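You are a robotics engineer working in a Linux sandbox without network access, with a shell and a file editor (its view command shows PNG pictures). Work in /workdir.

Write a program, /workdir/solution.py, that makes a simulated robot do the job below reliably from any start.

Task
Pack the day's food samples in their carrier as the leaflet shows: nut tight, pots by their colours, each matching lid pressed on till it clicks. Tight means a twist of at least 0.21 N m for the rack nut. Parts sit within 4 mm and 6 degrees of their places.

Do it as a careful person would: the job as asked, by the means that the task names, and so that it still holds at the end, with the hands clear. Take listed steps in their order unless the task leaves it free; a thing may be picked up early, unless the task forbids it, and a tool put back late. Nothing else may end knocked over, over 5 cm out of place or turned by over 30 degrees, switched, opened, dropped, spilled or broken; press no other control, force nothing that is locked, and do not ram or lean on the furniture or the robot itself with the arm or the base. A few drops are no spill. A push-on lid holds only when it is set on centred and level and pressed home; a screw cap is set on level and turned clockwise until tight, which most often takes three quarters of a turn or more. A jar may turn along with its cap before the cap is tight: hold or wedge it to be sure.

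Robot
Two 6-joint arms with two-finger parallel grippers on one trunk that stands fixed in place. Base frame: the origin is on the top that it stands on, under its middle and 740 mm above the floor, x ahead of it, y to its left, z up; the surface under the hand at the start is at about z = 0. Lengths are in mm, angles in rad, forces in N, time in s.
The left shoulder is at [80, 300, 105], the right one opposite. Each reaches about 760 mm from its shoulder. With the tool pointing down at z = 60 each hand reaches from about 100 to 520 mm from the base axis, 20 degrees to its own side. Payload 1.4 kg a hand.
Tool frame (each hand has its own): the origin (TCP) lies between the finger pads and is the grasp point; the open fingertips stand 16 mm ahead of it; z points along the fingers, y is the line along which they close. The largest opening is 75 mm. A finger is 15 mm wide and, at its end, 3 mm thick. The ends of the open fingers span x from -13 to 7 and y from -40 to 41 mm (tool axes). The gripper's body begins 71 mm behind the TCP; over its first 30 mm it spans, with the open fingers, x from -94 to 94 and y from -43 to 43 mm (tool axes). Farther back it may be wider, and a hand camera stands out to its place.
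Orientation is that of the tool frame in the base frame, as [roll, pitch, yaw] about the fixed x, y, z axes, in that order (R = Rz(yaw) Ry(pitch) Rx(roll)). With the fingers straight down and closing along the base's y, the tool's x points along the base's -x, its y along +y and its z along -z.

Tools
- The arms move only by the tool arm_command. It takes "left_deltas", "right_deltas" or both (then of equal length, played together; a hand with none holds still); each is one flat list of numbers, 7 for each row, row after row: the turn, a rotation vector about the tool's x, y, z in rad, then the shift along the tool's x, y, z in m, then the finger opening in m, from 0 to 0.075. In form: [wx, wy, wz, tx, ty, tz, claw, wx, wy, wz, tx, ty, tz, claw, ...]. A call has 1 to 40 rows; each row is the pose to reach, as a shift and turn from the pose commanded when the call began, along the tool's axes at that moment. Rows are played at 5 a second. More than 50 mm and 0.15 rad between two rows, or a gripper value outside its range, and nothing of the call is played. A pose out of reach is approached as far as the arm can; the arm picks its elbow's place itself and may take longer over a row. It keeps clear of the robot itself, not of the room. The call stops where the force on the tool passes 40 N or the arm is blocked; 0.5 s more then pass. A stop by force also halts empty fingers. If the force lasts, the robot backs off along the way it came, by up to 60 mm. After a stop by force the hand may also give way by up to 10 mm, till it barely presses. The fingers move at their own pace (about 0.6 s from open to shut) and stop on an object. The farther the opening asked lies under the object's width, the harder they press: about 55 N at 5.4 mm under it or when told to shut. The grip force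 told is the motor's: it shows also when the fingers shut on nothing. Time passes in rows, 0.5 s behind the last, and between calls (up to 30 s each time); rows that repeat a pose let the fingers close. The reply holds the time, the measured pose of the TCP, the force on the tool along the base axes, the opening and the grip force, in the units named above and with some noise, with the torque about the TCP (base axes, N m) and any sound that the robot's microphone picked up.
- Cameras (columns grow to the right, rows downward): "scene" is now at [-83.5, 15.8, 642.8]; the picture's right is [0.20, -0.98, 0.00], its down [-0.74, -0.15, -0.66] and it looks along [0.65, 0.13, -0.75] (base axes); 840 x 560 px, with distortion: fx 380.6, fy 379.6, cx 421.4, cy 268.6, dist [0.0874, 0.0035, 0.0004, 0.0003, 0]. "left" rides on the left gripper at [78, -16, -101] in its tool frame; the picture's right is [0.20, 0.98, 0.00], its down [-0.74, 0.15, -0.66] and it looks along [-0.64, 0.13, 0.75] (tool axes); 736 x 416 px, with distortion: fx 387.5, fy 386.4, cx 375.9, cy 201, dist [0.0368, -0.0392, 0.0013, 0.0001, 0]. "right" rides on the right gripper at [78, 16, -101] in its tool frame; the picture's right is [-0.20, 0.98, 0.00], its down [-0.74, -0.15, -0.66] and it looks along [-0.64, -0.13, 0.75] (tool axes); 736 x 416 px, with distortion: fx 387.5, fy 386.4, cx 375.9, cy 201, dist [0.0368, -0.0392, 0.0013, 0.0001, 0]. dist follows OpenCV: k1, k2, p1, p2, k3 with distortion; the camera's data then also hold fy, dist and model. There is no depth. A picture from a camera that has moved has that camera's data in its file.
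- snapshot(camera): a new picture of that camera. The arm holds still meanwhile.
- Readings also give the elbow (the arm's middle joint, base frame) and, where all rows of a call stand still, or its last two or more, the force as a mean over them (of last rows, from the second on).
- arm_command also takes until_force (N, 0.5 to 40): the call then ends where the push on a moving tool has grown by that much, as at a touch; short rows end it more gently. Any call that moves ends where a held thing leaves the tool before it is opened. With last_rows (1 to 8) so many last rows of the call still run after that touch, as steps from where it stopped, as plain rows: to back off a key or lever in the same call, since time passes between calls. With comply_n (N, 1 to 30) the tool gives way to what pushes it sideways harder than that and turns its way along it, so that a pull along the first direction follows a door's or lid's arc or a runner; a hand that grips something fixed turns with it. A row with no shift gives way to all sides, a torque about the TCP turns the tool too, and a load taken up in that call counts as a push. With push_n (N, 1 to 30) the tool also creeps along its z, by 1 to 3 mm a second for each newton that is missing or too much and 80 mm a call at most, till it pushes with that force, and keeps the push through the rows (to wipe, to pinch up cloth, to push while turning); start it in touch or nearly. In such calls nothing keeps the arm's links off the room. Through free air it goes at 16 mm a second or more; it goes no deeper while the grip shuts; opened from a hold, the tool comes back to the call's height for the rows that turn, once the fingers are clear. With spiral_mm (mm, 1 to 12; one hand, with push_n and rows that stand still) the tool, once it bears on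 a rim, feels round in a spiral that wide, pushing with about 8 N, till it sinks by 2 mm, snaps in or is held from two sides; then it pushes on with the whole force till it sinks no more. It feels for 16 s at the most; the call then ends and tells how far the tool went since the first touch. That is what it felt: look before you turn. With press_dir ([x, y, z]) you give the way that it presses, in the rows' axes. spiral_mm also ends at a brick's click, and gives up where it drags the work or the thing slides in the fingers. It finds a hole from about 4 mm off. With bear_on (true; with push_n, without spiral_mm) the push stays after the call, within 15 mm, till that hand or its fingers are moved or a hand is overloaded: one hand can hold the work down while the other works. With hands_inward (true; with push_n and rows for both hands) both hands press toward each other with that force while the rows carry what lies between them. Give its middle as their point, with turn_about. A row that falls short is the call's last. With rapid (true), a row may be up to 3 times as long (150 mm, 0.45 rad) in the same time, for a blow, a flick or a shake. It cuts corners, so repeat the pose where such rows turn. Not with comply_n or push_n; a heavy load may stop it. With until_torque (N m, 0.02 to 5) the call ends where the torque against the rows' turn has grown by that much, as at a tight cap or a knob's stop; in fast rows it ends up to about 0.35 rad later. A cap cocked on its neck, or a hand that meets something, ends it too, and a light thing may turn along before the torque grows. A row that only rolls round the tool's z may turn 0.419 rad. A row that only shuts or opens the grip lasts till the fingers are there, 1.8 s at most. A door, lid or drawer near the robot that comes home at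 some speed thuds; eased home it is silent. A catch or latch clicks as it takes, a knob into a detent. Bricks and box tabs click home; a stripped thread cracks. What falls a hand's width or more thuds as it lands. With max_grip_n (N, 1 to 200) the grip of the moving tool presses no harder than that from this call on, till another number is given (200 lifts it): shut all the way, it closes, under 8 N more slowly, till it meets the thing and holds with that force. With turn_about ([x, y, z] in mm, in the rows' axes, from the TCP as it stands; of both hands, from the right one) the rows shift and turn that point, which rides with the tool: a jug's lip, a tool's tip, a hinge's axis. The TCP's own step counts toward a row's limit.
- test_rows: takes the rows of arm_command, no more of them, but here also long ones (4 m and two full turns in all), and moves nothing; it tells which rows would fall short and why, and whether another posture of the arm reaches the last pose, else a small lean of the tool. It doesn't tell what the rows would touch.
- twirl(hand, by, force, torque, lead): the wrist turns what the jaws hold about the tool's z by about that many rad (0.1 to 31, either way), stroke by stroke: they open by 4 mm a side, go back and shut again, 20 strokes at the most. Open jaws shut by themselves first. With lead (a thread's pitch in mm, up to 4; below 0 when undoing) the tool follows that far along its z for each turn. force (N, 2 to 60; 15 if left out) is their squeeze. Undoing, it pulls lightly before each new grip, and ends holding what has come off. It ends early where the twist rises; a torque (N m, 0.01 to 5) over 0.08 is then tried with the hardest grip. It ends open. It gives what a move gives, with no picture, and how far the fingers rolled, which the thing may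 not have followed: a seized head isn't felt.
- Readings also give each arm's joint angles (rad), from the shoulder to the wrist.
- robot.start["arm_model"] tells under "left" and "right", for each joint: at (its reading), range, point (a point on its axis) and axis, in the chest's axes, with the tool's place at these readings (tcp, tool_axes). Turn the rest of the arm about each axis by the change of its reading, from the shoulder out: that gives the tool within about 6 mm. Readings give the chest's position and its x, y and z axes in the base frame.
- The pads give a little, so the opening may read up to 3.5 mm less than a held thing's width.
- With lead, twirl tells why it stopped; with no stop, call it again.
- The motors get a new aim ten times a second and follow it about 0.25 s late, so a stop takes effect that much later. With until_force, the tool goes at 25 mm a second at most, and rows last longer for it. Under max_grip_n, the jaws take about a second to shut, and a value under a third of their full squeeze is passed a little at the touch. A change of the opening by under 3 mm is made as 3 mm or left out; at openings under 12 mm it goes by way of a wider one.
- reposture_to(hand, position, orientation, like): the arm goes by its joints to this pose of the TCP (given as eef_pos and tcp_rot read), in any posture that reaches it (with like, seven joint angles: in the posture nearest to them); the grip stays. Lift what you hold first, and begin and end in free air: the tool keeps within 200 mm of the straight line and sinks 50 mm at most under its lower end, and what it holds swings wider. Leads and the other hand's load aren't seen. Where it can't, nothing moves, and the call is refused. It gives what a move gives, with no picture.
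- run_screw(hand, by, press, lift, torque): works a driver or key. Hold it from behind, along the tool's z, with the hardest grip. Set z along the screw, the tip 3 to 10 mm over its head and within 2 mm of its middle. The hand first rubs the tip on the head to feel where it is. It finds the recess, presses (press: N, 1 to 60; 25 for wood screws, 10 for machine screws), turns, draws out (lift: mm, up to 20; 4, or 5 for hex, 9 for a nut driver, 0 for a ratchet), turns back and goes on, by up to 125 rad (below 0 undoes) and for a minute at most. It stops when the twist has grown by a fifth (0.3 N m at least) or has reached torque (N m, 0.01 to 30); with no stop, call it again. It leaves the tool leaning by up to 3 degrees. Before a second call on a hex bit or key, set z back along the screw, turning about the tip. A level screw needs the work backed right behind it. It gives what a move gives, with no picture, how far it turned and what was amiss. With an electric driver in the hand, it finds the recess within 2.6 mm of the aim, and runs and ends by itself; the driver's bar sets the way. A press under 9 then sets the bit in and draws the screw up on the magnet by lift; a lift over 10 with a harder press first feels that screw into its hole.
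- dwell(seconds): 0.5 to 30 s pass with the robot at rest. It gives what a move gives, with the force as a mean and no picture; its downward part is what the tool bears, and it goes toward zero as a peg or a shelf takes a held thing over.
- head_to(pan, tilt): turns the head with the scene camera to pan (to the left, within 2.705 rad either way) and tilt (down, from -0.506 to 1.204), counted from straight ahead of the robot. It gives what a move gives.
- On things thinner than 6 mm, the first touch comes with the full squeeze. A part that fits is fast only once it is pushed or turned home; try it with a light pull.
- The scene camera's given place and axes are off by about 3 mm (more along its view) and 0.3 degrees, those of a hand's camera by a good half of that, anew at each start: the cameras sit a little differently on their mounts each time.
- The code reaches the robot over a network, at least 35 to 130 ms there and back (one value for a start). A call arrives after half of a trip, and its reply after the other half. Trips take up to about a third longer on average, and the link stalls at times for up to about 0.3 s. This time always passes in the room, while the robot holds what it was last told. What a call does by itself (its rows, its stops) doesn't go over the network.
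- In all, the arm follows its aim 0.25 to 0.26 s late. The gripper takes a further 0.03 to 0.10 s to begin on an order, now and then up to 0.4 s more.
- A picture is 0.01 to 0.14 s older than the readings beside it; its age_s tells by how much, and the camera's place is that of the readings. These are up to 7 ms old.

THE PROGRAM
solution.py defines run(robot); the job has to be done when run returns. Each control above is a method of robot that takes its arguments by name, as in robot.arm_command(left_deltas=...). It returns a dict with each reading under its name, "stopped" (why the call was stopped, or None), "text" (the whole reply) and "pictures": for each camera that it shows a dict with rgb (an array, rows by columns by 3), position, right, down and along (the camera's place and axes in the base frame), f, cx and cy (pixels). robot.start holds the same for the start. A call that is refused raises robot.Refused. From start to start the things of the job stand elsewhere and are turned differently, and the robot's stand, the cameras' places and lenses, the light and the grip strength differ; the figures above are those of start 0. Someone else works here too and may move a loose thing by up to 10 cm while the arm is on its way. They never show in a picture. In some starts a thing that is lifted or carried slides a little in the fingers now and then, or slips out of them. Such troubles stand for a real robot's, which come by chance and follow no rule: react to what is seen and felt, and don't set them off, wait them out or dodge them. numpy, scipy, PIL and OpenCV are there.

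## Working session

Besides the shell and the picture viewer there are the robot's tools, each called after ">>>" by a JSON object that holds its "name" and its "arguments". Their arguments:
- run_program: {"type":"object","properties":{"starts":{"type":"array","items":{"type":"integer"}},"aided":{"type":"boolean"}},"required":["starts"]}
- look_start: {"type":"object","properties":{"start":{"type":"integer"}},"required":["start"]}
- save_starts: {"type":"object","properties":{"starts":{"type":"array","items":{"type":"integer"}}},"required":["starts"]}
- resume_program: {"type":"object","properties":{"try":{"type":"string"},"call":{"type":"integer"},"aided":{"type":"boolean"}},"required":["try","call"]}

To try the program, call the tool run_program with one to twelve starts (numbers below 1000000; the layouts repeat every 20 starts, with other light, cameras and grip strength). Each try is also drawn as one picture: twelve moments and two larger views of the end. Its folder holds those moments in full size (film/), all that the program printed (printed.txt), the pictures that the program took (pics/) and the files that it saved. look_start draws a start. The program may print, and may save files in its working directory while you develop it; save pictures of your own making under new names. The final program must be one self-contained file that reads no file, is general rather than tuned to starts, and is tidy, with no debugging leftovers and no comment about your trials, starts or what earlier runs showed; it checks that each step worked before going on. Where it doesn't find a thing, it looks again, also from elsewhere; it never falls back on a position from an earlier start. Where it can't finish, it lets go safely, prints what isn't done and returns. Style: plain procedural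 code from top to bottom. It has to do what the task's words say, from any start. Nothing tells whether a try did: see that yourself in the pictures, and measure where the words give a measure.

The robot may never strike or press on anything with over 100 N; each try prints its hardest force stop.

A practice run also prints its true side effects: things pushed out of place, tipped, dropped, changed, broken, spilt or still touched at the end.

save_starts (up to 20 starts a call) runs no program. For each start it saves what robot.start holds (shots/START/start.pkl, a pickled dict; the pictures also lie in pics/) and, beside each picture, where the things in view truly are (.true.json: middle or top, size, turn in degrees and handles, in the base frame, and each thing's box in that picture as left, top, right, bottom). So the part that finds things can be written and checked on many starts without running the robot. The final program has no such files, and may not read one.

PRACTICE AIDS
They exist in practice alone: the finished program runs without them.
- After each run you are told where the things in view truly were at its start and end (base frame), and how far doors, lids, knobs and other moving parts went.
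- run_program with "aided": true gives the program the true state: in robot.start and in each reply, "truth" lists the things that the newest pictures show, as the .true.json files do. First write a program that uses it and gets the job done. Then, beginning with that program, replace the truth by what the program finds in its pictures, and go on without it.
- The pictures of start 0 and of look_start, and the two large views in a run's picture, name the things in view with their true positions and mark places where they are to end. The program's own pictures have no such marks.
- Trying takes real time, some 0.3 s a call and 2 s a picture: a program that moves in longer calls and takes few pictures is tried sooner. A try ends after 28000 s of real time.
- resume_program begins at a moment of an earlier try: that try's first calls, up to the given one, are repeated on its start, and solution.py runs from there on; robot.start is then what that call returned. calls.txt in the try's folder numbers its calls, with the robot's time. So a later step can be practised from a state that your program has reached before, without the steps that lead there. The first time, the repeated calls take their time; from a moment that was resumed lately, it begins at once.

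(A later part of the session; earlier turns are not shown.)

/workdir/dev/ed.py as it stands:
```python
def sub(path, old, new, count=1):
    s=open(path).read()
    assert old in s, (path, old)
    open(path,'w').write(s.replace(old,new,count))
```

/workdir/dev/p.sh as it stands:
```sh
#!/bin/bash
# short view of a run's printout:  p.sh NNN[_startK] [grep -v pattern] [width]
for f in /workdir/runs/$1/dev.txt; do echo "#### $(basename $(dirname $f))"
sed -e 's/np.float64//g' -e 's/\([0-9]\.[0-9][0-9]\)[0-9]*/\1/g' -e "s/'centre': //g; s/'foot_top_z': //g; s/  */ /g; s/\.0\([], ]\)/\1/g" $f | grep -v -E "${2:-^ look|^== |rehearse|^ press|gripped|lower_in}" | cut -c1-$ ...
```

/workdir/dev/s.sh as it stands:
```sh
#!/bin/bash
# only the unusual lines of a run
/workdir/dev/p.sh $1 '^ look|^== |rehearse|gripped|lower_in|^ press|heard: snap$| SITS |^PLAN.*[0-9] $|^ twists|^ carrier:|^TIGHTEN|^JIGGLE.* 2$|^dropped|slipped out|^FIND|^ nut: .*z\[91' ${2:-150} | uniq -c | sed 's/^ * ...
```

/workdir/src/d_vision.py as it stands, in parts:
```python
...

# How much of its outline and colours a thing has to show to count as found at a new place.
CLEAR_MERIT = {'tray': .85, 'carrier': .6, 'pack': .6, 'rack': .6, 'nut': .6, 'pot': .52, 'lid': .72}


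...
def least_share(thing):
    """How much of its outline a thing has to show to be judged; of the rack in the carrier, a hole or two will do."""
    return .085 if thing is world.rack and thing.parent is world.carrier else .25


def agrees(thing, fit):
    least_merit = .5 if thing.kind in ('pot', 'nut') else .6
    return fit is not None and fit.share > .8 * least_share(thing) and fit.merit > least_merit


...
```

View /workdir/v/m.png

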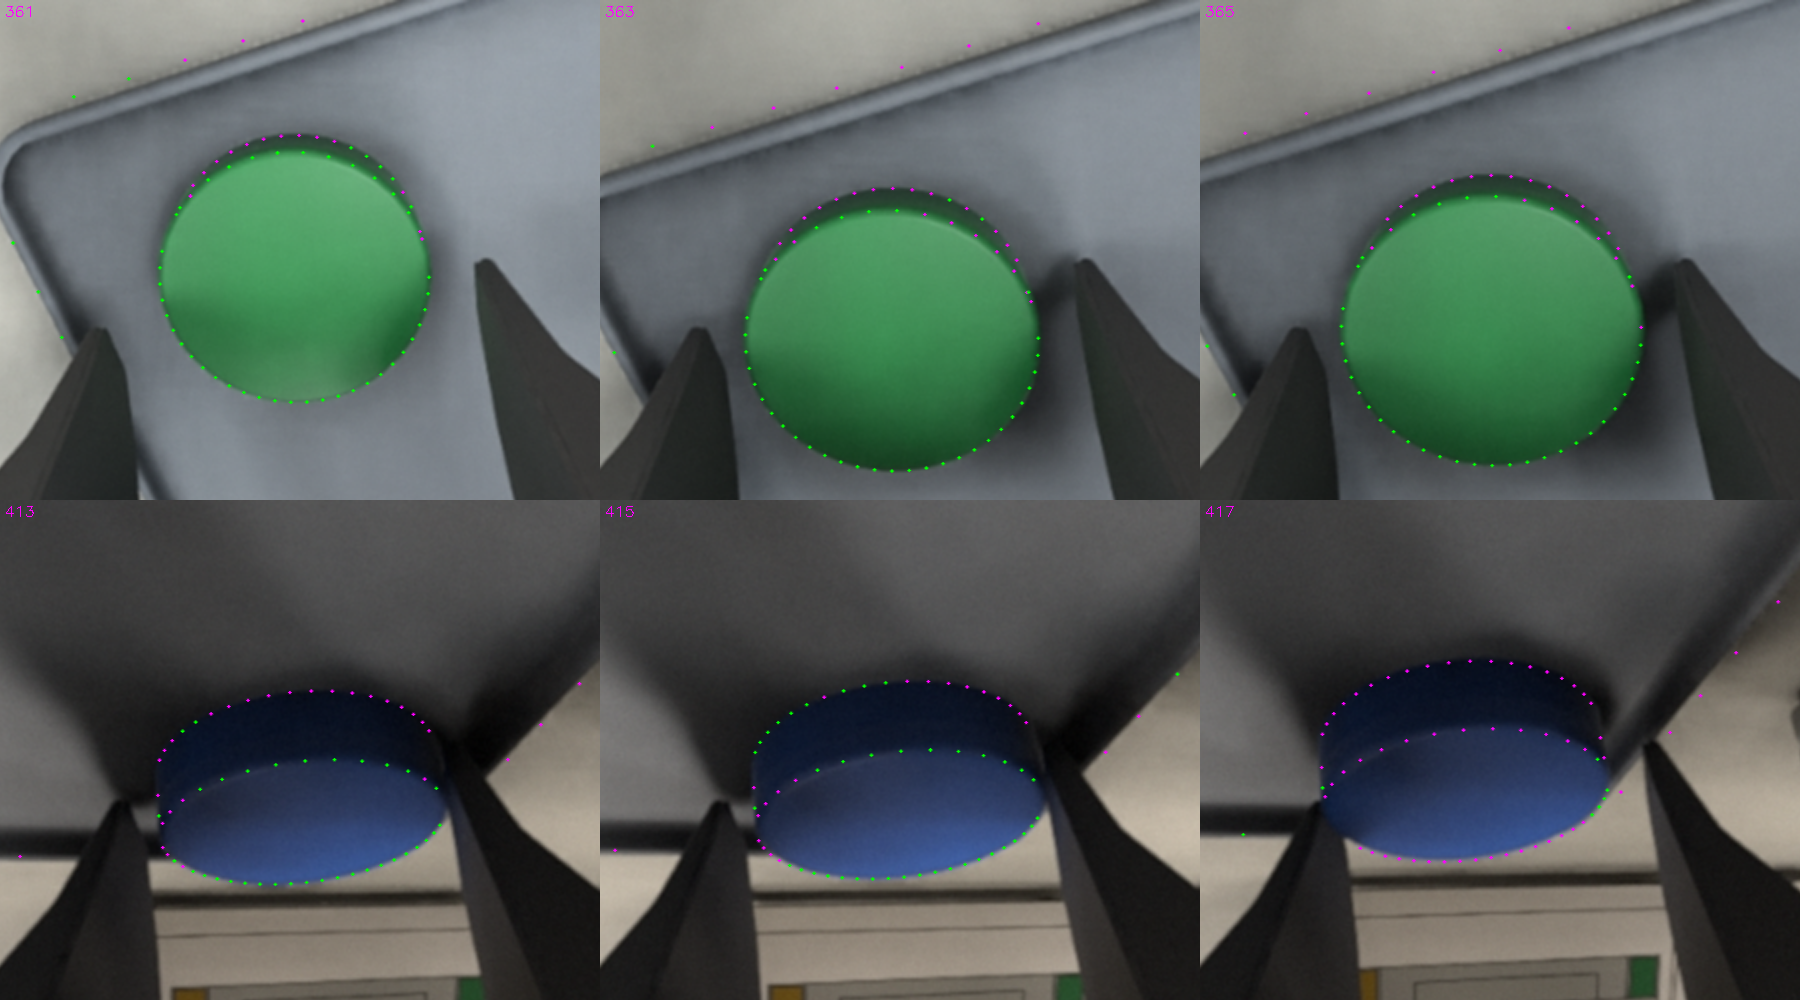

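```bash
cd /workdir && python3 - <<'E'
import sys; sys.path.insert(0,'dev')
from ed import sub
sub('src/d_vision.py','''# How much of its outline and colours a thing has to show to count as found at a new place.
CLEAR_MERIT = {'tray': .85, 'carrier': .6, 'pack': .6, 'rack': .6, 'nut': .6, 'pot': .52, 'lid': .72}
''','''# How much of its outline and colours a thing has to show to count as found at a new place, and at its known one.
CLEAR_MERIT = {'tray': .85, 'carrier': .6, 'pack': .6, 'rack': .6, 'nut': .6, 'pot': .52, 'lid': .72}
FAIR_MERIT = {'tray': .6, 'carrier': .6, 'pack': .6, 'rack': .6, 'nut': .5, 'pot': .5, 'lid': .53, 'fingers': .6}
''')
sub('src/d_vision.py','''    least_merit = .5 if thing.kind in ('pot', 'nut') else .6
    return fit is not None and fit.share > .8 * least_share(thing) and fit.merit > least_merit
''','''    return fit is not None and fit.share > .8 * least_share(thing) and fit.merit > FAIR_MERIT[thing.kind]
''')
E
dev/mk.sh dev/x0.py
```

```text
(no output)
```

>>> {"name": "run_program", "arguments": {"starts": [100,101,103,104,106,108,109,111,112,114,115,116], "aided": true}}

```text
start 100: the program ran to its end; ended at 1677 s after 520 calls; force stops 0; side effects: none; picture: runs/034_start100/film.png
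truly, at the start (base frame, mm): sample carrier middle [282.0, 60.0, 53.0], turned -82.0 degrees; cold pack middle [253.0, 309.0, 15.0], turned -92.0 degrees; cold pack middle [325.0, 306.0, 15.0], turned -92.0 degrees; pot rack middle [441.0, 311.0, 33.0], turned 85.0 degrees; lentil sample pot middle [381.0, -260.0, 37.0], turned -92.0 degrees; omelette sample pot middle [254.0, -176.0, 37.0], turned -92.0 degrees; salad sample pot middle [384.0, -180.0, 37.0], turned -92.0 degrees; custard sample pot middle [251.0, -256.0, 37.0], turned -92.0 degrees; rack nut middle [237.0, -108.0, 11.0], turned -100.0 degrees; red pot lid middle [320.0, -138.0, 10.0], turned -92.0 degrees; blue pot lid middle [455.0, -133.0, 10.0], turned -92.0 degrees; green pot lid middle [451.0, -263.0, 10.0], turned -92.0 degrees; yellow pot lid middle [317.0, -223.0, 10.0], turned -92.0 degrees; cold pack tray middle [365.0, 305.0, 6.0], turned -92.0 degrees; sample pot tray middle [358.0, -189.0, 5.0], turned -92.0 degrees; red napkin middle [323.0, -445.0, 25.0], its own corners [[270.0, -353.0, 6.0], [270.0, -498.0, 7.0], [350.0, -537.0, 49.0], [384.0, -357.0, 6.0]], 35% lying open
truly, at the end (base frame, mm): sample carrier middle [282.0, 61.0, 53.0], turned -82.0 degrees; cold pack middle [321.0, 66.0, 21.0], turned -82.0 degrees; cold pack middle [244.0, 53.0, 21.0], turned 98.0 degrees; pot rack middle [282.0, 60.0, 71.0], turned 98.0 degrees; lentil sample pot middle [315.0, 111.0, 65.0], turned -42.0 degrees; omelette sample pot middle [246.0, -92.0, 29.0], turned -96.0 degrees; salad sample pot middle [236.0, 100.0, 65.0], turned 22.0 degrees; custard sample pot middle [251.0, -256.0, 37.0], turned -92.0 degrees; rack nut middle [282.0, 61.0, 98.0], turned -9.0 degrees; red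 pot lid middle [320.0, -138.0, 10.0], turned -92.0 degrees; blue pot lid middle [455.0, -133.0, 10.0], turned -92.0 degrees; green pot lid middle [451.0, -263.0, 10.0], turned -92.0 degrees; yellow pot lid middle [317.0, -223.0, 10.0], turned -92.0 degrees; red napkin middle [323.0, -445.0, 25.0], its own corners [[270.0, -353.0, 6.0], [270.0, -498.0, 7.0], [350.0, -537.0, 49.0], [384.0, -357.0, 6.0]], 35% lying open; cane basket middle [295.0, -428.0, 20.0], turned -90.0 degrees; teal t-shirt middle [457.0, 559.0, 48.0], its own corners (two of the hem, then the upper outer ends) [[466.0, 465.0, 8.0], [439.0, 569.0, 6.0], [586.0, 478.0, 16.0], [398.0, 490.0, 5.0]], the middle of its top edge [490.0, 669.0, 9.0], 12% lying open

start 101: the program ran to its end; ended at 1154 s after 451 calls; force stops 0; side effects: none; picture: runs/034_start101/film.png
truly, at the start (base frame, mm): sample carrier middle [279.0, 32.0, 53.0], turned -84.0 degrees; cold pack middle [171.0, 272.0, 15.0], turned -90.0 degrees; cold pack middle [243.0, 272.0, 15.0], turned -90.0 degrees; pot rack middle [353.0, 271.0, 33.0], turned -90.0 degrees; lentil sample pot middle [333.0, -289.0, 37.0], turned -88.0 degrees; omelette sample pot middle [200.0, -215.0, 37.0], turned -88.0 degrees; salad sample pot middle [330.0, -209.0, 37.0], turned -88.0 degrees; custard sample pot middle [203.0, -295.0, 37.0], turned -88.0 degrees; rack nut middle [212.0, -159.0, 11.0], turned 38.0 degrees; red pot lid middle [291.0, -143.0, 10.0], turned 170.0 degrees; blue pot lid middle [397.0, -156.0, 10.0], turned -88.0 degrees; green pot lid middle [420.0, -254.0, 10.0], turned 82.0 degrees; yellow pot lid middle [267.0, -257.0, 10.0], turned -88.0 degrees; cold pack tray middle [283.0,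 271.0, 6.0], turned -90.0 degrees; sample pot tray middle [305.0, -220.0, 5.0], turned -88.0 degrees; teal t-shirt middle [407.0, 509.0, 48.0], its own corners (two of the hem, then the upper outer ends) [[416.0, 415.0, 8.0], [389.0, 519.0, 6.0], [536.0, 428.0, 16.0], [348.0, 440.0, 5.0]], the middle of its top edge [440.0, 619.0, 9.0], 12% lying open
truly, at the end (base frame, mm): sample carrier middle [279.0, 32.0, 53.0], turned -84.0 degrees; cold pack middle [239.0, 26.0, 21.0], turned -84.0 degrees; cold pack middle [318.0, 35.0, 21.0], turned -84.0 degrees; pot rack middle [278.0, 32.0, 71.0], turned -84.0 degrees; lentil sample pot middle [313.0, 81.0, 65.0], turned -32.0 degrees; omelette sample pot middle [323.0, -11.0, 65.0], turned -154.0 degrees; salad sample pot middle [234.0, 72.0, 65.0], turned -9.0 degrees; custard sample pot middle [245.0, -19.0, 65.0], turned -8.0 degrees; rack nut middle [279.0, 32.0, 98.0], turned 15.0 degrees; red pot lid middle [313.0, 81.0, 97.0], turned 100.0 degrees; blue pot lid middle [323.0, -11.0, 97.0], turned -142.0 degrees; green pot lid middle [234.0, 72.0, 97.0], turned 149.0 degrees; yellow pot lid middle [245.0, -19.0, 97.0], turned -34.0 degrees; red napkin middle [273.0, -495.0, 25.0], its own corners [[220.0, -403.0, 6.0], [220.0, -548.0, 7.0], [300.0, -587.0, 49.0], [334.0, -407.0, 6.0]], 35% lying open; cane basket middle [245.0, -478.0, 20.0], turned -90.0 degrees; teal t-shirt middle [407.0, 509.0, 48.0], its own corners (two of the hem, then the upper outer ends) [[416.0, 415.0, 8.0], [389.0, 519.0, 6.0], [536.0, 428.0, 16.0], [348.0, 440.0, 5.0]], the middle of its top edge [440.0, 619.0, 9.0], 12% lying open

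start 103: the program ran to its end; ended at 1354 s after 520 calls; force stops 0; side effects: none; picture: runs/034_start103/film.png
truly, at the start (base frame, mm): sample carrier middle [235.0, 13.0, 53.0], turned 0.0 degrees; cold pack middle [203.0, 260.0, 15.0], turned -94.0 degrees; cold pack middle [275.0, 255.0, 15.0], turned -94.0 degrees; pot rack middle [385.0, 247.0, 33.0], turned -94.0 degrees; lentil sample pot middle [331.0, -302.0, 37.0], turned -96.0 degrees; omelette sample pot middle [211.0, -208.0, 37.0], turned -96.0 degrees; salad sample pot middle [340.0, -223.0, 37.0], turned -96.0 degrees; custard sample pot middle [202.0, -288.0, 37.0], turned -96.0 degrees; rack nut middle [218.0, -144.0, 11.0], turned -96.0 degrees; red pot lid middle [280.0, -176.0, 10.0], turned -96.0 degrees; blue pot lid middle [415.0, -181.0, 10.0], turned -96.0 degrees; green pot lid middle [420.0, -251.0, 10.0], turned 79.0 degrees; yellow pot lid middle [270.0, -260.0, 10.0], turned -96.0 degrees; cold pack tray middle [315.0, 252.0, 6.0], turned -94.0 degrees; sample pot tray middle [314.0, -230.0, 5.0], turned -96.0 degrees; teal t-shirt middle [407.0, 509.0, 48.0], its own corners (two of the hem, then the upper outer ends) [[416.0, 415.0, 8.0], [389.0, 519.0, 6.0], [536.0, 428.0, 16.0], [348.0, 440.0, 5.0]], the middle of its top edge [440.0, 619.0, 9.0], 12% lying open
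truly, at the end (base frame, mm): sample carrier middle [235.0, 13.0, 53.0], turned 0.0 degrees; cold pack middle [235.0, -27.0, 21.0], turned 0.0 degrees; cold pack middle [235.0, 52.0, 21.0], turned 0.0 degrees; pot rack middle [235.0, 13.0, 71.0], turned -180.0 degrees; lentil sample pot middle [190.0, 53.0, 65.0], turned -15.0 degrees; omelette sample pot middle [281.0, 52.0, 65.0], turned -61.0 degrees; salad sample pot middle [190.0, -26.0, 65.0], turned -75.0 degrees; custard sample pot middle [281.0, -26.0, 65.0], turned -98.0 degrees; rack nut middle [235.0, 13.0, 98.0], turned -115.0 degrees; red pot lid middle [190.0, 53.0, 97.0], turned -51.0 degrees; blue pot lid middle [281.0, 52.0, 97.0], turned -105.0 degrees; green pot lid middle [190.0, -26.0, 97.0], turned 152.0 degrees; yellow pot lid middle [281.0, -26.0, 97.0], turned -55.0 degrees; red napkin middle [273.0, -495.0, 25.0], its own corners [[220.0, -403.0, 6.0], [220.0, -548.0, 7.0], [300.0, -587.0, 49.0], [334.0, -407.0, 6.0]], 35% lying open; cane basket middle [245.0, -478.0, 20.0], turned -90.0 degrees; teal t-shirt middle [407.0, 509.0, 48.0], its own corners (two of the hem, then the upper outer ends) [[416.0, 415.0, 8.0], [389.0, 519.0, 6.0], [536.0, 428.0, 16.0], [348.0, 440.0, 5.0]], the middle of its top edge [440.0, 619.0, 9.0], 12% lying open

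start 104: the program ran to its end; ended at 1032 s after 416 calls; force stops 0; side effects: none; picture: runs/034_start104/film.png
truly, at the start (base frame, mm): sample carrier middle [324.0, 18.0, 53.0], turned 82.0 degrees; cold pack middle [253.0, 260.0, 15.0], turned -89.0 degrees; cold pack middle [325.0, 261.0, 15.0], turned -89.0 degrees; pot rack middle [435.0, 263.0, 33.0], turned -89.0 degrees; lentil sample pot middle [386.0, -304.0, 37.0], turned -87.0 degrees; omelette sample pot middle [252.0, -231.0, 37.0], turned -87.0 degrees; salad sample pot middle [382.0, -224.0, 37.0], turned -87.0 degrees; custard sample pot middle [256.0, -311.0, 37.0], turned -87.0 degrees; rack nut middle [230.0, -149.0, 11.0], turned -115.0 degrees; red pot lid middle [315.0, -188.0, 10.0], turned -87.0 degrees; blue pot lid middle [449.0, -171.0, 10.0], turned -87.0 degrees; green pot lid middle [462.0, -250.0, 10.0], turned -24.0 degrees; yellow pot lid middle [319.0, -273.0, 10.0], turned -87.0 degrees; cold pack tray middle [365.0, 262.0, 6.0], turned -89.0 degrees; sample pot tray middle [357.0, -236.0, 5.0], turned -87.0 degrees; teal t-shirt middle [457.0, 509.0, 48.0], its own corners (two of the hem, then the upper outer ends) [[466.0, 415.0, 8.0], [439.0, 519.0, 6.0], [586.0, 428.0, 16.0], [398.0, 440.0, 5.0]], the middle of its top edge [490.0, 619.0, 9.0], 12% lying open
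truly, at the end (base frame, mm): sample carrier middle [323.0, 18.0, 53.0], turned 82.0 degrees; cold pack middle [363.0, 13.0, 21.0], turned 82.0 degrees; cold pack middle [284.0, 24.0, 21.0], turned -98.0 degrees; pot rack middle [323.0, 17.0, 71.0], turned -98.0 degrees; lentil sample pot middle [278.0, -22.0, 65.0], turned -34.0 degrees; omelette sample pot middle [291.0, 68.0, 65.0], turned -29.0 degrees; salad sample pot middle [356.0, -34.0, 65.0], turned -114.0 degrees; custard sample pot middle [370.0, 58.0, 65.0], turned -21.0 degrees; rack nut middle [323.0, 18.0, 98.0], turned -129.0 degrees; red pot lid middle [278.0, -22.0, 97.0], turned -37.0 degrees; blue pot lid middle [291.0, 68.0, 97.0], turned -33.0 degrees; green pot lid middle [356.0, -34.0, 97.0], turned 7.0 degrees; yellow pot lid middle [370.0, 58.0, 97.0], turned -31.0 degrees; cane basket middle [295.0, -478.0, 20.0], turned -90.0 degrees; red napkin middle [323.0, -495.0, 25.0], its own corners [[270.0, -403.0, 6.0], [270.0, -548.0, 7.0], [350.0, -587.0, 49.0], [384.0, -407.0, 6.0]], 35% lying open; teal t-shirt middle [457.0, 509.0, 48.0], its own corners (two of the hem, then the upper outer ends) [[466.0, 415.0, 8.0], [439.0, 519.0, 6.0], [586.0, 428.0, 16.0], [398.0, 440.0, 5.0]], the middle of its top edge [490.0, 619.0, 9.0], 12% lying open

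start 106: the program ran to its end; ended at 1057 s after 418 calls; force stops 0; side effects: none; picture: runs/034_start106/film.png
truly, at the start (base frame, mm): sample carrier middle [298.0, 24.0, 53.0], turned 170.0 degrees; cold pack middle [203.0, 270.0, 15.0], turned -90.0 degrees; cold pack middle [275.0, 270.0, 15.0], turned -90.0 degrees; pot rack middle [385.0, 270.0, 33.0], turned -90.0 degrees; lentil sample pot middle [340.0, -290.0, 37.0], turned -87.0 degrees; omelette sample pot middle [206.0, -218.0, 37.0], turned -87.0 degrees; salad sample pot middle [336.0, -210.0, 37.0], turned -87.0 degrees; custard sample pot middle [211.0, -297.0, 37.0], turned -87.0 degrees; rack nut middle [203.0, -153.0, 11.0], turned -87.0 degrees; red pot lid middle [269.0, -174.0, 10.0], turned -87.0 degrees; blue pot lid middle [426.0, -187.0, 10.0], turned 83.0 degrees; green pot lid middle [410.0, -286.0, 10.0], turned -87.0 degrees; yellow pot lid middle [274.0, -259.0, 10.0], turned -87.0 degrees; cold pack tray middle [315.0, 270.0, 6.0], turned -90.0 degrees; sample pot tray middle [312.0, -222.0, 5.0], turned -87.0 degrees; teal t-shirt middle [407.0, 509.0, 48.0], its own corners (two of the hem, then the upper outer ends) [[416.0, 415.0, 8.0], [389.0, 519.0, 6.0], [536.0, 428.0, 16.0], [348.0, 440.0, 5.0]], the middle of its top edge [440.0, 619.0, 9.0], 12% lying open
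truly, at the end (base frame, mm): sample carrier middle [298.0, 24.0, 53.0], turned 170.0 degrees; cold pack middle [304.0, 62.0, 21.0], turned -10.0 degrees; cold pack middle [291.0, -16.0, 21.0], turned -10.0 degrees; pot rack middle [297.0, 23.0, 71.0], turned 170.0 degrees; lentil sample pot middle [335.0, -25.0, 65.0], turned -81.0 degrees; omelette sample pot middle [246.0, -7.0, 65.0], turned -81.0 degrees; salad sample pot middle [349.0, 54.0, 65.0], turned -52.0 degrees; custard sample pot middle [259.0, 69.0, 65.0], turned 22.0 degrees; rack nut middle [298.0, 24.0, 98.0], turned -115.0 degrees; red pot lid middle [335.0, -25.0, 97.0], turned -55.0 degrees; blue pot lid middle [246.0, -7.0, 97.0], turned 139.0 degrees; green pot lid middle [349.0, 54.0, 97.0], turned 38.0 degrees; yellow pot lid middle [259.0, 69.0, 97.0], turned -39.0 degrees; red napkin middle [273.0, -495.0, 25.0], its own corners [[220.0, -403.0, 6.0], [220.0, -548.0, 7.0], [300.0, -587.0, 49.0], [334.0, -407.0, 6.0]], 35% lying open; cane basket middle [245.0, -478.0, 20.0], turned -90.0 degrees; teal t-shirt middle [407.0, 509.0, 48.0], its own corners (two of the hem, then the upper outer ends) [[416.0, 415.0, 8.0], [389.0, 519.0, 6.0], [536.0, 428.0, 16.0], [348.0, 440.0, 5.0]], the middle of its top edge [440.0, 619.0, 9.0], 12% lying open

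start 108: the program ran to its end; ended at 1082 s after 438 calls; force stops 0; side effects: none; picture: runs/034_start108/film.png
truly, at the start (base frame, mm): sample carrier middle [268.0, 24.0, 53.0], turned -102.0 degrees; cold pack middle [203.0, 270.0, 15.0], turned -90.0 degrees; cold pack middle [275.0, 270.0, 15.0], turned -90.0 degrees; pot rack middle [385.0, 270.0, 33.0], turned -90.0 degrees; lentil sample pot middle [340.0, -300.0, 37.0], turned -90.0 degrees; omelette sample pot middle [210.0, -220.0, 37.0], turned -90.0 degrees; salad sample pot middle [340.0, -220.0, 37.0], turned -90.0 degrees; custard sample pot middle [210.0, -300.0, 37.0], turned -90.0 degrees; rack nut middle [210.0, -155.0, 11.0], turned -90.0 degrees; red pot lid middle [275.0, -180.0, 10.0], turned -90.0 degrees; blue pot lid middle [430.0, -184.0, 10.0], turned -179.0 degrees; green pot lid middle [410.0, -300.0, 10.0], turned -90.0 degrees; yellow pot lid middle [275.0, -265.0, 10.0], turned -90.0 degrees; cold pack tray middle [315.0, 270.0, 6.0], turned -90.0 degrees; sample pot tray middle [315.0, -230.0, 5.0], turned -90.0 degrees; teal t-shirt middle [407.0, 509.0, 48.0], its own corners (two of the hem, then the upper outer ends) [[416.0, 415.0, 8.0], [389.0, 519.0, 6.0], [536.0, 428.0, 16.0], [348.0, 440.0, 5.0]], the middle of its top edge [440.0, 619.0, 9.0], 12% lying open
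truly, at the end (base frame, mm): sample carrier middle [268.0, 24.0, 53.0], turned -102.0 degrees; cold pack middle [307.0, 16.0, 21.0], turned -102.0 degrees; cold pack middle [228.0, 33.0, 21.0], turned -102.0 degrees; pot rack middle [267.0, 24.0, 71.0], turned -102.0 degrees; lentil sample pot middle [316.0, 60.0, 65.0], turned -43.0 degrees; omelette sample pot middle [297.0, -30.0, 65.0], turned -128.0 degrees; salad sample pot middle [238.0, 76.0, 65.0], turned -31.0 degrees; custard sample pot middle [219.0, -13.0, 65.0], turned -13.0 degrees; rack nut middle [268.0, 24.0, 98.0], turned -130.0 degrees; red pot lid middle [316.0, 60.0, 97.0], turned -103.0 degrees; blue pot lid middle [297.0, -30.0, 97.0], turned -124.0 degrees; green pot lid middle [238.0, 76.0, 97.0], turned 50.0 degrees; yellow pot lid middle [219.0, -13.0, 97.0], turned -28.0 degrees; red napkin middle [273.0, -495.0, 25.0], its own corners [[220.0, -403.0, 6.0], [220.0, -548.0, 7.0], [300.0, -587.0, 49.0], [334.0, -407.0, 6.0]], 35% lying open; cane basket middle [245.0, -478.0, 20.0], turned -90.0 degrees; teal t-shirt middle [407.0, 509.0, 48.0], its own corners (two of the hem, then the upper outer ends) [[416.0, 415.0, 8.0], [389.0, 519.0, 6.0], [536.0, 428.0, 16.0], [348.0, 440.0, 5.0]], the middle of its top edge [440.0, 619.0, 9.0], 12% lying open

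start 109: the program ran to its end; ended at 1200 s after 467 calls; force stops 0; side effects: none; picture: runs/034_start109/film.png
truly, at the start (base frame, mm): sample carrier middle [276.0, 4.0, 53.0], turned -86.0 degrees; cold pack middle [195.0, 254.0, 15.0], turned -93.0 degrees; cold pack middle [267.0, 251.0, 15.0], turned -93.0 degrees; pot rack middle [377.0, 245.0, 33.0], turned -93.0 degrees; lentil sample pot middle [340.0, -300.0, 37.0], turned -90.0 degrees; omelette sample pot middle [210.0, -220.0, 37.0], turned -90.0 degrees; salad sample pot middle [340.0, -220.0, 37.0], turned -90.0 degrees; custard sample pot middle [210.0, -300.0, 37.0], turned -90.0 degrees; rack nut middle [207.0, -137.0, 11.0], turned -32.0 degrees; red pot lid middle [275.0, -180.0, 10.0], turned -90.0 degrees; blue pot lid middle [424.0, -193.0, 10.0], turned 22.0 degrees; green pot lid middle [410.0, -300.0, 10.0], turned -90.0 degrees; yellow pot lid middle [275.0, -265.0, 10.0], turned -90.0 degrees; cold pack tray middle [307.0, 249.0, 6.0], turned -93.0 degrees; sample pot tray middle [315.0, -230.0, 5.0], turned -90.0 degrees; teal t-shirt middle [407.0, 509.0, 48.0], its own corners (two of the hem, then the upper outer ends) [[416.0, 415.0, 8.0], [389.0, 519.0, 6.0], [536.0, 428.0, 16.0], [348.0, 440.0, 5.0]], the middle of its top edge [440.0, 619.0, 9.0], 12% lying open
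truly, at the end (base frame, mm): sample carrier middle [276.0, 4.0, 53.0], turned -86.0 degrees; cold pack middle [237.0, 0.0, 21.0], turned -86.0 degrees; cold pack middle [316.0, 7.0, 21.0], turned -86.0 degrees; pot rack middle [276.0, 3.0, 71.0], turned -86.0 degrees; lentil sample pot middle [311.0, 51.0, 65.0], turned -47.0 degrees; omelette sample pot middle [318.0, -40.0, 65.0], turned -108.0 degrees; salad sample pot middle [232.0, 46.0, 65.0], turned -9.0 degrees; custard sample pot middle [240.0, -46.0, 65.0], turned -22.0 degrees; rack nut middle [276.0, 4.0, 98.0], turned -42.0 degrees; red pot lid middle [311.0, 51.0, 97.0], turned -51.0 degrees; blue pot lid middle [318.0, -40.0, 97.0], turned 138.0 degrees; green pot lid middle [232.0, 46.0, 97.0], turned 135.0 degrees; yellow pot lid middle [240.0, -46.0, 97.0], turned -47.0 degrees; red napkin middle [273.0, -495.0, 25.0], its own corners [[220.0, -403.0, 6.0], [220.0, -548.0, 7.0], [300.0, -587.0, 49.0], [334.0, -407.0, 6.0]], 35% lying open; cane basket middle [245.0, -478.0, 20.0], turned -90.0 degrees; teal t-shirt middle [407.0, 509.0, 48.0], its own corners (two of the hem, then the upper outer ends) [[416.0, 415.0, 8.0], [389.0, 519.0, 6.0], [536.0, 428.0, 16.0], [348.0, 440.0, 5.0]], the middle of its top edge [440.0, 619.0, 9.0], 12% lying open

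start 111: the program ran to its end; ended at 1144 s after 445 calls; force stops 0; side effects: none; picture: runs/034_start111/film.png
truly, at the start (base frame, mm): sample carrier middle [299.0, 122.0, 53.0], turned 89.0 degrees; cold pack middle [248.0, 368.0, 15.0], turned -88.0 degrees; cold pack middle [320.0, 370.0, 15.0], turned -88.0 degrees; pot rack middle [430.0, 374.0, 33.0], turned -88.0 degrees; lentil sample pot middle [375.0, -189.0, 37.0], turned -88.0 degrees; omelette sample pot middle [243.0, -114.0, 37.0], turned -88.0 degrees; salad sample pot middle [373.0, -109.0, 37.0], turned -88.0 degrees; custard sample pot middle [246.0, -194.0, 37.0], turned -88.0 degrees; rack nut middle [229.0, -59.0, 11.0], turned 3.0 degrees; red pot lid middle [306.0, -71.0, 10.0], turned -88.0 degrees; blue pot lid middle [441.0, -56.0, 10.0], turned -88.0 degrees; green pot lid middle [445.0, -186.0, 10.0], turned -88.0 degrees; yellow pot lid middle [309.0, -156.0, 10.0], turned -88.0 degrees; cold pack tray middle [360.0, 372.0, 6.0], turned -88.0 degrees; red napkin middle [323.0, -395.0, 25.0], its own corners [[270.0, -303.0, 6.0], [270.0, -448.0, 7.0], [350.0, -487.0, 49.0], [384.0, -307.0, 6.0]], 35% lying open; cane basket middle [295.0, -378.0, 20.0], turned -90.0 degrees
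truly, at the end (base frame, mm): sample carrier middle [299.0, 122.0, 53.0], turned 89.0 degrees; cold pack middle [338.0, 120.0, 21.0], turned -91.0 degrees; cold pack middle [259.0, 123.0, 21.0], turned -91.0 degrees; pot rack middle [299.0, 122.0, 71.0], turned -91.0 degrees; lentil sample pot middle [258.0, 78.0, 65.0], turned -48.0 degrees; omelette sample pot middle [259.0, 168.0, 65.0], turned -57.0 degrees; salad sample pot middle [338.0, 75.0, 65.0], turned -14.0 degrees; custard sample pot middle [339.0, 166.0, 65.0], turned -5.0 degrees; rack nut middle [299.0, 122.0, 98.0], turned -9.0 degrees; red pot lid middle [258.0, 78.0, 97.0], turned -20.0 degrees; blue pot lid middle [259.0, 168.0, 97.0], turned -80.0 degrees; green pot lid middle [338.0, 75.0, 97.0], turned 27.0 degrees; yellow pot lid middle [339.0, 166.0, 97.0], turned -96.0 degrees; red napkin middle [323.0, -395.0, 25.0], its own corners [[270.0, -303.0, 6.0], [270.0, -448.0, 7.0], [350.0, -487.0, 49.0], [384.0, -307.0, 6.0]], 35% lying open; cane basket middle [295.0, -378.0, 20.0], turned -90.0 degrees; cold pack tray middle [360.0, 372.0, 6.0], turned -88.0 degrees

start 112: the program ran to its end; ended at 1261 s after 489 calls; force stops 0; side effects: none; picture: runs/034_start112/film.png
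truly, at the start (base frame, mm): sample carrier middle [327.0, 125.0, 53.0], turned -90.0 degrees; cold pack middle [244.0, 369.0, 15.0], turned -91.0 degrees; cold pack middle [316.0, 368.0, 15.0], turned -91.0 degrees; pot rack middle [426.0, 366.0, 33.0], turned -91.0 degrees; lentil sample pot middle [390.0, -200.0, 37.0], turned -90.0 degrees; omelette sample pot middle [260.0, -120.0, 37.0], turned -90.0 degrees; salad sample pot middle [390.0, -120.0, 37.0], turned -90.0 degrees; custard sample pot middle [260.0, -200.0, 37.0], turned -90.0 degrees; rack nut middle [260.0, -55.0, 11.0], turned -90.0 degrees; red pot lid middle [325.0, -80.0, 10.0], turned -90.0 degrees; blue pot lid middle [406.0, -49.0, 10.0], turned 150.0 degrees; green pot lid middle [481.0, -151.0, 10.0], turned -61.0 degrees; yellow pot lid middle [325.0, -165.0, 10.0], turned -90.0 degrees; cold pack tray middle [356.0, 367.0, 6.0], turned -91.0 degrees; red napkin middle [323.0, -395.0, 25.0], its own corners [[270.0, -303.0, 6.0], [270.0, -448.0, 7.0], [350.0, -487.0, 49.0], [384.0, -307.0, 6.0]], 35% lying open; cane basket middle [295.0, -378.0, 20.0], turned -90.0 degrees
truly, at the end (base frame, mm): sample carrier middle [327.0, 125.0, 53.0], turned -90.0 degrees; cold pack middle [286.0, 126.0, 21.0], turned -91.0 degrees; cold pack middle [367.0, 124.0, 21.0], turned 90.0 degrees; pot rack middle [327.0, 125.0, 71.0], turned -90.0 degrees; lentil sample pot middle [368.0, 171.0, 65.0], turned -28.0 degrees; omelette sample pot middle [366.0, 79.0, 65.0], turned -61.0 degrees; salad sample pot middle [288.0, 170.0, 65.0], turned -65.0 degrees; custard sample pot middle [287.0, 79.0, 65.0], turned -44.0 degrees; rack nut middle [327.0, 125.0, 98.0], turned 164.0 degrees; red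 pot lid middle [368.0, 171.0, 97.0], turned -53.0 degrees; blue pot lid middle [366.0, 79.0, 97.0], turned -118.0 degrees; green pot lid middle [288.0, 170.0, 97.0], turned -95.0 degrees; yellow pot lid middle [287.0, 79.0, 97.0], turned -32.0 degrees; red napkin middle [323.0, -395.0, 25.0], its own corners [[270.0, -303.0, 6.0], [270.0, -448.0, 7.0], [350.0, -487.0, 49.0], [384.0, -307.0, 6.0]], 35% lying open; cane basket middle [295.0, -378.0, 20.0], turned -90.0 degrees; cold pack tray middle [356.0, 367.0, 6.0], turned -91.0 degrees

start 114: the program ran to its end; ended at 1121 s after 431 calls; force stops 0; side effects: none; picture: runs/034_start114/film.png
truly, at the start (base frame, mm): sample carrier middle [303.0, 17.0, 53.0], turned -97.0 degrees; cold pack middle [203.0, 270.0, 15.0], turned -90.0 degrees; cold pack middle [275.0, 270.0, 15.0], turned -90.0 degrees; pot rack middle [385.0, 270.0, 33.0], turned -90.0 degrees; lentil sample pot middle [334.0, -306.0, 37.0], turned -94.0 degrees; omelette sample pot middle [211.0, -216.0, 37.0], turned -94.0 degrees; salad sample pot middle [341.0, -226.0, 37.0], turned -94.0 degrees; custard sample pot middle [205.0, -295.0, 37.0], turned -94.0 degrees; rack nut middle [216.0, -151.0, 11.0], turned -94.0 degrees; red pot lid middle [279.0, -181.0, 10.0], turned -94.0 degrees; blue pot lid middle [436.0, -169.0, 10.0], turned -34.0 degrees; green pot lid middle [415.0, -267.0, 10.0], turned 177.0 degrees; yellow pot lid middle [272.0, -266.0, 10.0], turned -94.0 degrees; cold pack tray middle [315.0, 270.0, 6.0], turned -90.0 degrees; sample pot tray middle [315.0, -234.0, 5.0], turned -94.0 degrees; teal t-shirt middle [407.0, 509.0, 48.0], its own corners (two of the hem, then the upper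 outer ends) [[416.0, 415.0, 8.0], [389.0, 519.0, 6.0], [536.0, 428.0, 16.0], [348.0, 440.0, 5.0]], the middle of its top edge [440.0, 619.0, 9.0], 12% lying open
truly, at the end (base frame, mm): sample carrier middle [303.0, 17.0, 53.0], turned -97.0 degrees; cold pack middle [344.0, 10.0, 21.0], turned -97.0 degrees; cold pack middle [263.0, 20.0, 21.0], turned -97.0 degrees; pot rack middle [303.0, 16.0, 71.0], turned -96.0 degrees; lentil sample pot middle [348.0, 56.0, 65.0], turned -40.0 degrees; omelette sample pot middle [336.0, -35.0, 65.0], turned 178.0 degrees; salad sample pot middle [268.0, 66.0, 65.0], turned -16.0 degrees; custard sample pot middle [258.0, -24.0, 65.0], turned -15.0 degrees; rack nut middle [303.0, 17.0, 98.0], turned -129.0 degrees; red pot lid middle [348.0, 56.0, 97.0], turned -77.0 degrees; blue pot lid middle [336.0, -35.0, 97.0], turned 154.0 degrees; green pot lid middle [268.0, 66.0, 97.0], turned -146.0 degrees; yellow pot lid middle [258.0, -24.0, 97.0], turned -47.0 degrees; red napkin middle [273.0, -495.0, 25.0], its own corners [[220.0, -403.0, 6.0], [220.0, -548.0, 7.0], [300.0, -587.0, 49.0], [334.0, -407.0, 6.0]], 35% lying open; cane basket middle [245.0, -478.0, 20.0], turned -90.0 degrees; teal t-shirt middle [407.0, 509.0, 48.0], its own corners (two of the hem, then the upper outer ends) [[416.0, 415.0, 8.0], [389.0, 519.0, 6.0], [536.0, 428.0, 16.0], [348.0, 440.0, 5.0]], the middle of its top edge [440.0, 619.0, 9.0], 12% lying open

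start 115: the program ran to its end; ended at 1126 s after 439 calls; force stops 0; side effects: none; picture: runs/034_start115/film.png
truly, at the start (base frame, mm): sample carrier middle [381.0, 19.0, 53.0], turned -178.0 degrees; cold pack middle [231.0, 268.0, 15.0], turned -88.0 degrees; cold pack middle [303.0, 270.0, 15.0], turned -88.0 degrees; pot rack middle [413.0, 275.0, 33.0], turned -88.0 degrees; lentil sample pot middle [382.0, -288.0, 37.0], turned -85.0 degrees; omelette sample pot middle [245.0, -219.0, 37.0], turned -85.0 degrees; salad sample pot middle [375.0, -208.0, 37.0], turned -85.0 degrees; custard sample pot middle [252.0, -299.0, 37.0], turned -85.0 degrees; rack nut middle [240.0, -154.0, 11.0], turned -85.0 degrees; red pot lid middle [307.0, -174.0, 10.0], turned -85.0 degrees; blue pot lid middle [440.0, -152.0, 10.0], turned -85.0 degrees; green pot lid middle [452.0, -281.0, 10.0], turned -85.0 degrees; yellow pot lid middle [314.0, -258.0, 10.0], turned -85.0 degrees; cold pack tray middle [343.0, 272.0, 6.0], turned -88.0 degrees; sample pot tray middle [351.0, -220.0, 5.0], turned -85.0 degrees; teal t-shirt middle [457.0, 509.0, 48.0], its own corners (two of the hem, then the upper outer ends) [[466.0, 415.0, 8.0], [439.0, 519.0, 6.0], [586.0, 428.0, 16.0], [398.0, 440.0, 5.0]], the middle of its top edge [490.0, 619.0, 9.0], 12% lying open
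truly, at the end (base frame, mm): sample carrier middle [381.0, 19.0, 53.0], turned -178.0 degrees; cold pack middle [380.0, 59.0, 21.0], turned 2.0 degrees; cold pack middle [383.0, -20.0, 21.0], turned 2.0 degrees; pot rack middle [381.0, 19.0, 71.0], turned -179.0 degrees; lentil sample pot middle [428.0, -21.0, 65.0], turned -82.0 degrees; omelette sample pot middle [336.0, -22.0, 65.0], turned -54.0 degrees; salad sample pot middle [426.0, 60.0, 65.0], turned -45.0 degrees; custard sample pot middle [334.0, 58.0, 65.0], turned 2.0 degrees; rack nut middle [381.0, 19.0, 98.0], turned -135.0 degrees; red pot lid middle [428.0, -21.0, 97.0], turned -57.0 degrees; blue pot lid middle [336.0, -22.0, 97.0], turned -84.0 degrees; green pot lid middle [426.0, 60.0, 97.0], turned 31.0 degrees; yellow pot lid middle [334.0, 58.0, 97.0], turned -40.0 degrees; red napkin middle [323.0, -495.0, 25.0], its own corners [[270.0, -403.0, 6.0], [270.0, -548.0, 7.0], [350.0, -587.0, 49.0], [384.0, -407.0, 6.0]], 35% lying open; cane basket middle [295.0, -478.0, 20.0], turned -90.0 degrees; teal t-shirt middle [457.0, 509.0, 48.0], its own corners (two of the hem, then the upper outer ends) [[466.0, 415.0, 8.0], [439.0, 519.0, 6.0], [586.0, 428.0, 16.0], [398.0, 440.0, 5.0]], the middle of its top edge [490.0, 619.0, 9.0], 12% lying open

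start 116: the program ran to its end; ended at 1075 s after 418 calls; force stops 0; side effects: none; picture: runs/034_start116/film.png
truly, at the start (base frame, mm): sample carrier middle [233.0, 27.0, 53.0], turned -95.0 degrees; cold pack middle [203.0, 270.0, 15.0], turned -90.0 degrees; cold pack middle [275.0, 270.0, 15.0], turned -90.0 degrees; pot rack middle [385.0, 270.0, 33.0], turned -90.0 degrees; lentil sample pot middle [340.0, -300.0, 37.0], turned -90.0 degrees; omelette sample pot middle [210.0, -220.0, 37.0], turned -90.0 degrees; salad sample pot middle [340.0, -220.0, 37.0], turned -90.0 degrees; custard sample pot middle [210.0, -300.0, 37.0], turned -90.0 degrees; rack nut middle [210.0, -155.0, 11.0], turned -90.0 degrees; red pot lid middle [275.0, -180.0, 10.0], turned -90.0 degrees; blue pot lid middle [432.0, -174.0, 10.0], turned -54.0 degrees; green pot lid middle [410.0, -300.0, 10.0], turned -90.0 degrees; yellow pot lid middle [275.0, -265.0, 10.0], turned -90.0 degrees; cold pack tray middle [315.0, 270.0, 6.0], turned -90.0 degrees; sample pot tray middle [315.0, -230.0, 5.0], turned -90.0 degrees; teal t-shirt middle [407.0, 509.0, 48.0], its own corners (two of the hem, then the upper outer ends) [[416.0, 415.0, 8.0], [389.0, 519.0, 6.0], [536.0, 428.0, 16.0], [348.0, 440.0, 5.0]], the middle of its top edge [440.0, 619.0, 9.0], 12% lying open
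truly, at the end (base frame, mm): sample carrier middle [233.0, 27.0, 53.0], turned -95.0 degrees; cold pack middle [193.0, 31.0, 21.0], turned -95.0 degrees; cold pack middle [273.0, 21.0, 21.0], turned -95.0 degrees; pot rack middle [233.0, 28.0, 71.0], turned -95.0 degrees; lentil sample pot middle [277.0, 68.0, 65.0], turned -31.0 degrees; omelette sample pot middle [268.0, -23.0, 65.0], turned -153.0 degrees; salad sample pot middle [197.0, 76.0, 65.0], turned -18.0 degrees; custard sample pot middle [190.0, -14.0, 65.0], turned -18.0 degrees; rack nut middle [233.0, 27.0, 98.0], turned -116.0 degrees; red pot lid middle [277.0, 68.0, 97.0], turned -74.0 degrees; blue pot lid middle [268.0, -23.0, 97.0], turned 1.0 degrees; green pot lid middle [197.0, 76.0, 97.0], turned 56.0 degrees; yellow pot lid middle [190.0, -14.0, 97.0], turned -43.0 degrees; red napkin middle [273.0, -495.0, 25.0], its own corners [[220.0, -403.0, 6.0], [220.0, -548.0, 7.0], [300.0, -587.0, 49.0], [334.0, -407.0, 6.0]], 35% lying open; cane basket middle [245.0, -478.0, 20.0], turned -90.0 degrees; teal t-shirt middle [407.0, 509.0, 48.0], its own corners (two of the hem, then the upper outer ends) [[416.0, 415.0, 8.0], [389.0, 519.0, 6.0], [536.0, 428.0, 16.0], [348.0, 440.0, 5.0]], the middle of its top edge [440.0, 619.0, 9.0], 12% lying open
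```

```bash
cd /workdir && dev/s.sh '034*' 170 14; dev/p.sh 034_start100 'XXXX' 220 | grep -B16 -A8 -m1 "slipped out"
```

```text
#### 034_start100
 [254 arm_command t=695] stopped in row 12 (right hand): the held thing left the tool; the commanded pose is now the measured one | stopped in row 12 (right hand): the he
stopped in row 12 (right hand): the held thing left the tool; the commanded pose is now the measured one
 green pot: true [352, -175] z[4, 70] yaw -84 tilt 0 est [ 356.5 -169.8 4.4] yaw 157.0
 [295 arm_command t=799] stopped in row 12 (right hand): the held thing left the tool; the commanded pose is now the measured one | stopped in row 12 (right hand): the he
stopped in row 12 (right hand): the held thing left the tool; the commanded pose is now the measured one
      4 the blue pot is nowhere to be seen
Not done: the pots, the lids
END calls 520 t 1677.3 cpu 146
#### 034_start101
JIGGLE rack 4
The carrier is packed.
END calls 451 t 1153.3 cpu 92
#### 034_start103
SURVEY rack True [394.37 244.4 11.99] {[385, 247, 33], 'yaw': -94, 'tilt': 0, [12, 53]}
SURVEY cold pack 1 True [212.52 259.11 4.13] {[203, 260, 15], 'yaw': -94, 'tilt': 0, [4, 26]}
SURVEY cold pack 2 True [284.51 253.3 4.12] {[275, 255, 15], 'yaw': -94, 'tilt': 0, [4, 26]}
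the cold pack 1 has swung in the fingers
 placed [-33.1 287.3 -6. ] tilt 0.5 NOT SEATED cold pack 1: true [202, 260] z[4, 26] yaw -94 tilt 0
NOTICED ['cold pack 2']
the cold pack 2 has moved
something is in the way
JIGGLE yellow lid 4
STUCK yellow lid
 yellow lid: true [283, -26] z[97, 109] yaw -56 tilt 0 est [291.3 -30.7 96.4] yaw 178.2
The carrier is packed.
END calls 520 t 1353.8 cpu 128
#### 034_start104
NOTICED ['cold pack 1']
the cold pack 1 has moved
The carrier is packed.
END calls 416 t 1032.3 cpu 87
#### 034_start106
The carrier is packed.
END calls 418 t 1057.3 cpu 88
#### 034_start108
NOTICED ['red lid']
NOTICED ['yellow lid']
the yellow lid has moved
The carrier is packed.
END calls 438 t 1082.2 cpu 94
#### 034_start109
NOTICED ['nut']
the nut has moved
something is in the way
The carrier is packed.
END calls 467 t 1199.8 cpu 99
#### 034_start111
The carrier is packed.
END calls 445 t 1143.6 cpu 90
#### 034_start112
NOTICED ['red pot']
the red pot has moved
something is in the way
 placed [367.6 55. -28.2] tilt 0.9 NOT SEATED red pot: true [420, -196] z[4, 70] yaw -92 tilt 0
PLAN green lid right open 64 lean 25 shift -5 z19 pick r446 h -16 put r343 h -2 cost 5.9 tip 0 top 47 RELAY
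 placed [0.3 0.2 0.2] tilt 0.5 NOT SEATED green lid: true [324, -81] z[4, 16] yaw -28 tilt 0
The carrier is packed.
END calls 489 t 1261 cpu 104
#### 034_start114
The carrier is packed.
END calls 431 t 1120.6 cpu 91
#### 034_start115
 nut: true [240, -154] z[4, 18] yaw -85 tilt 0 est [ 240.3 -155.3 3.4] yaw 156.2
The carrier is packed.
END calls 439 t 1126.1 cpu 101
#### 034_start116
The carrier is packed.
END calls 418 t 1075 cpu 83
 rehearse at 28: track [-0.1 -0.3 -1. ] miss [-0.1 -0.1 -1. ] rot [ 0.2 -0.1 0. ] trim [-1. -9. -9. -4. -1. 3.]
 lower_in left 0 off [-0.6 -0.3 0. ]
 look 245 right: rpot 0.85/0.6 1.5,0.4
 placed [-0.6 0.3 0.8] tilt 0.3 SITS red pot: true [315, 111] z[32, 98] yaw -42 tilt 0
 look 246 scene: carrier 0.92/0.3 0,0 | rack 0.91/0.6 0,0 | rlid 1.00/0.8 0,0 | rpot 0.91/1 0,0 | bpot 0.84/0.8 0,0 | nut 0.76/0.5 0,0 | ptray 1.00/0.4 0,0.0
== checkpoint 246 plan t=670 cpu 49
PLAN green pot right open 62 lean 20 shift -1 z53 pick r351 h -9 put r442 h 32 cost 1.3 tip 0 top 125 
 look 248 right: blid 1.00/0.8 0.9,0.1 | glid 0.98/1 0.2,0 | gpot 0.88/0.6 0.1,0 | ptray 1.00/0.4 0.3,0.1
 look 250 right: blid 1.00/0.6 0.4,0.1 | glid 1.00/1 0.2,0 | gpot 0.85/0.8 0.1,0 | ptray 1.00/0.4 0.4,0.0
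 rehearse at 38: track [ 2.7 -0.1 6.3] miss [2.8 0.2 5.9] rot [ 0.4 -1.2 0.1] trim [-1. 2. -3. 0. -1. 3.]
 look 252 right: glid 0.92/0.8 0.3,0.1 | gpot 0.82/1 0.3,0.1 | ptray 0.96/0.3 0.5,0.0
 rehearse at 0: track [ 0.3 -0.3 -0.4] miss [ 0.3 -0.3 -0.4] rot [ 0.2 -0. -0.1] trim [ 1. 2. -5. 4. 2. 4.]
 gripped 43.9
== checkpoint 253 gripped t=691 cpu 51
 [254 arm_command t=695] stopped in row 12 (right hand): the held thing left the tool; the commanded pose is now the measured one | stopped in row 12 (right hand): the held thing left the tool; the commanded pose is now 
stopped in row 12 (right hand): the held thing left the tool; the commanded pose is now the measured one
the green pot slipped out
 look 260 scene: carrier 0.95/0.4 0,0 | rack 0.91/0.7 0,0 | rlid 1.00/1 0,0 | blid 1.00/1 0,0 | ylid 0.96/0.7 0,0 | rpot 0.94/1 0,0 | bpot 0.85/1 0,0 | ypot 0.90/1 0,0 | nut 0.82/0.8 0,0 | ptray 0.97/0.8 0,0.0
FIND green pot
== checkpoint 260 find t=704 cpu 52
 look 263 scene: carrier 0.95/0.4 0,0 | rack 0.92/0.7 0,0 | rlid 1.00/1 0,0 | blid 1.00/1 0,0 | glid 1.00/1 0,0 | ylid 1.00/0.7 0,0 | rpot 0.94/1 0,0 | bpot 0.83/1 0,0 | ypot 0.85/1 0,0 | nut 0.84/0.8 0,0 | ptray 0.99/0.
 look search scene green pot True ['0.93/1.0', '0.93/1.0', '0.91/1.0']
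 look 265 right: rack 0.97/0.5 1.3,0.2 | rlid 0.93/1 0.1,0 | blid 1.00/1 0.2,0 | glid 1.00/1 0.2,0 | ylid 0.93/1 0.2,0 | rpot 0.89/0.3 0.9,0 | bpot 0.87/0.9 0.1,0 | gpot 0.60/0.7 0.7,0.6 | nut 0.68/0.7 0,0 | ptray 1.00/0
 green pot: true [352, -175] z[4, 70] yaw -84 tilt 0 est [ 356.5 -169.8 4.4] yaw 157.0
== checkpoint 265 plan t=724 cpu 54
```

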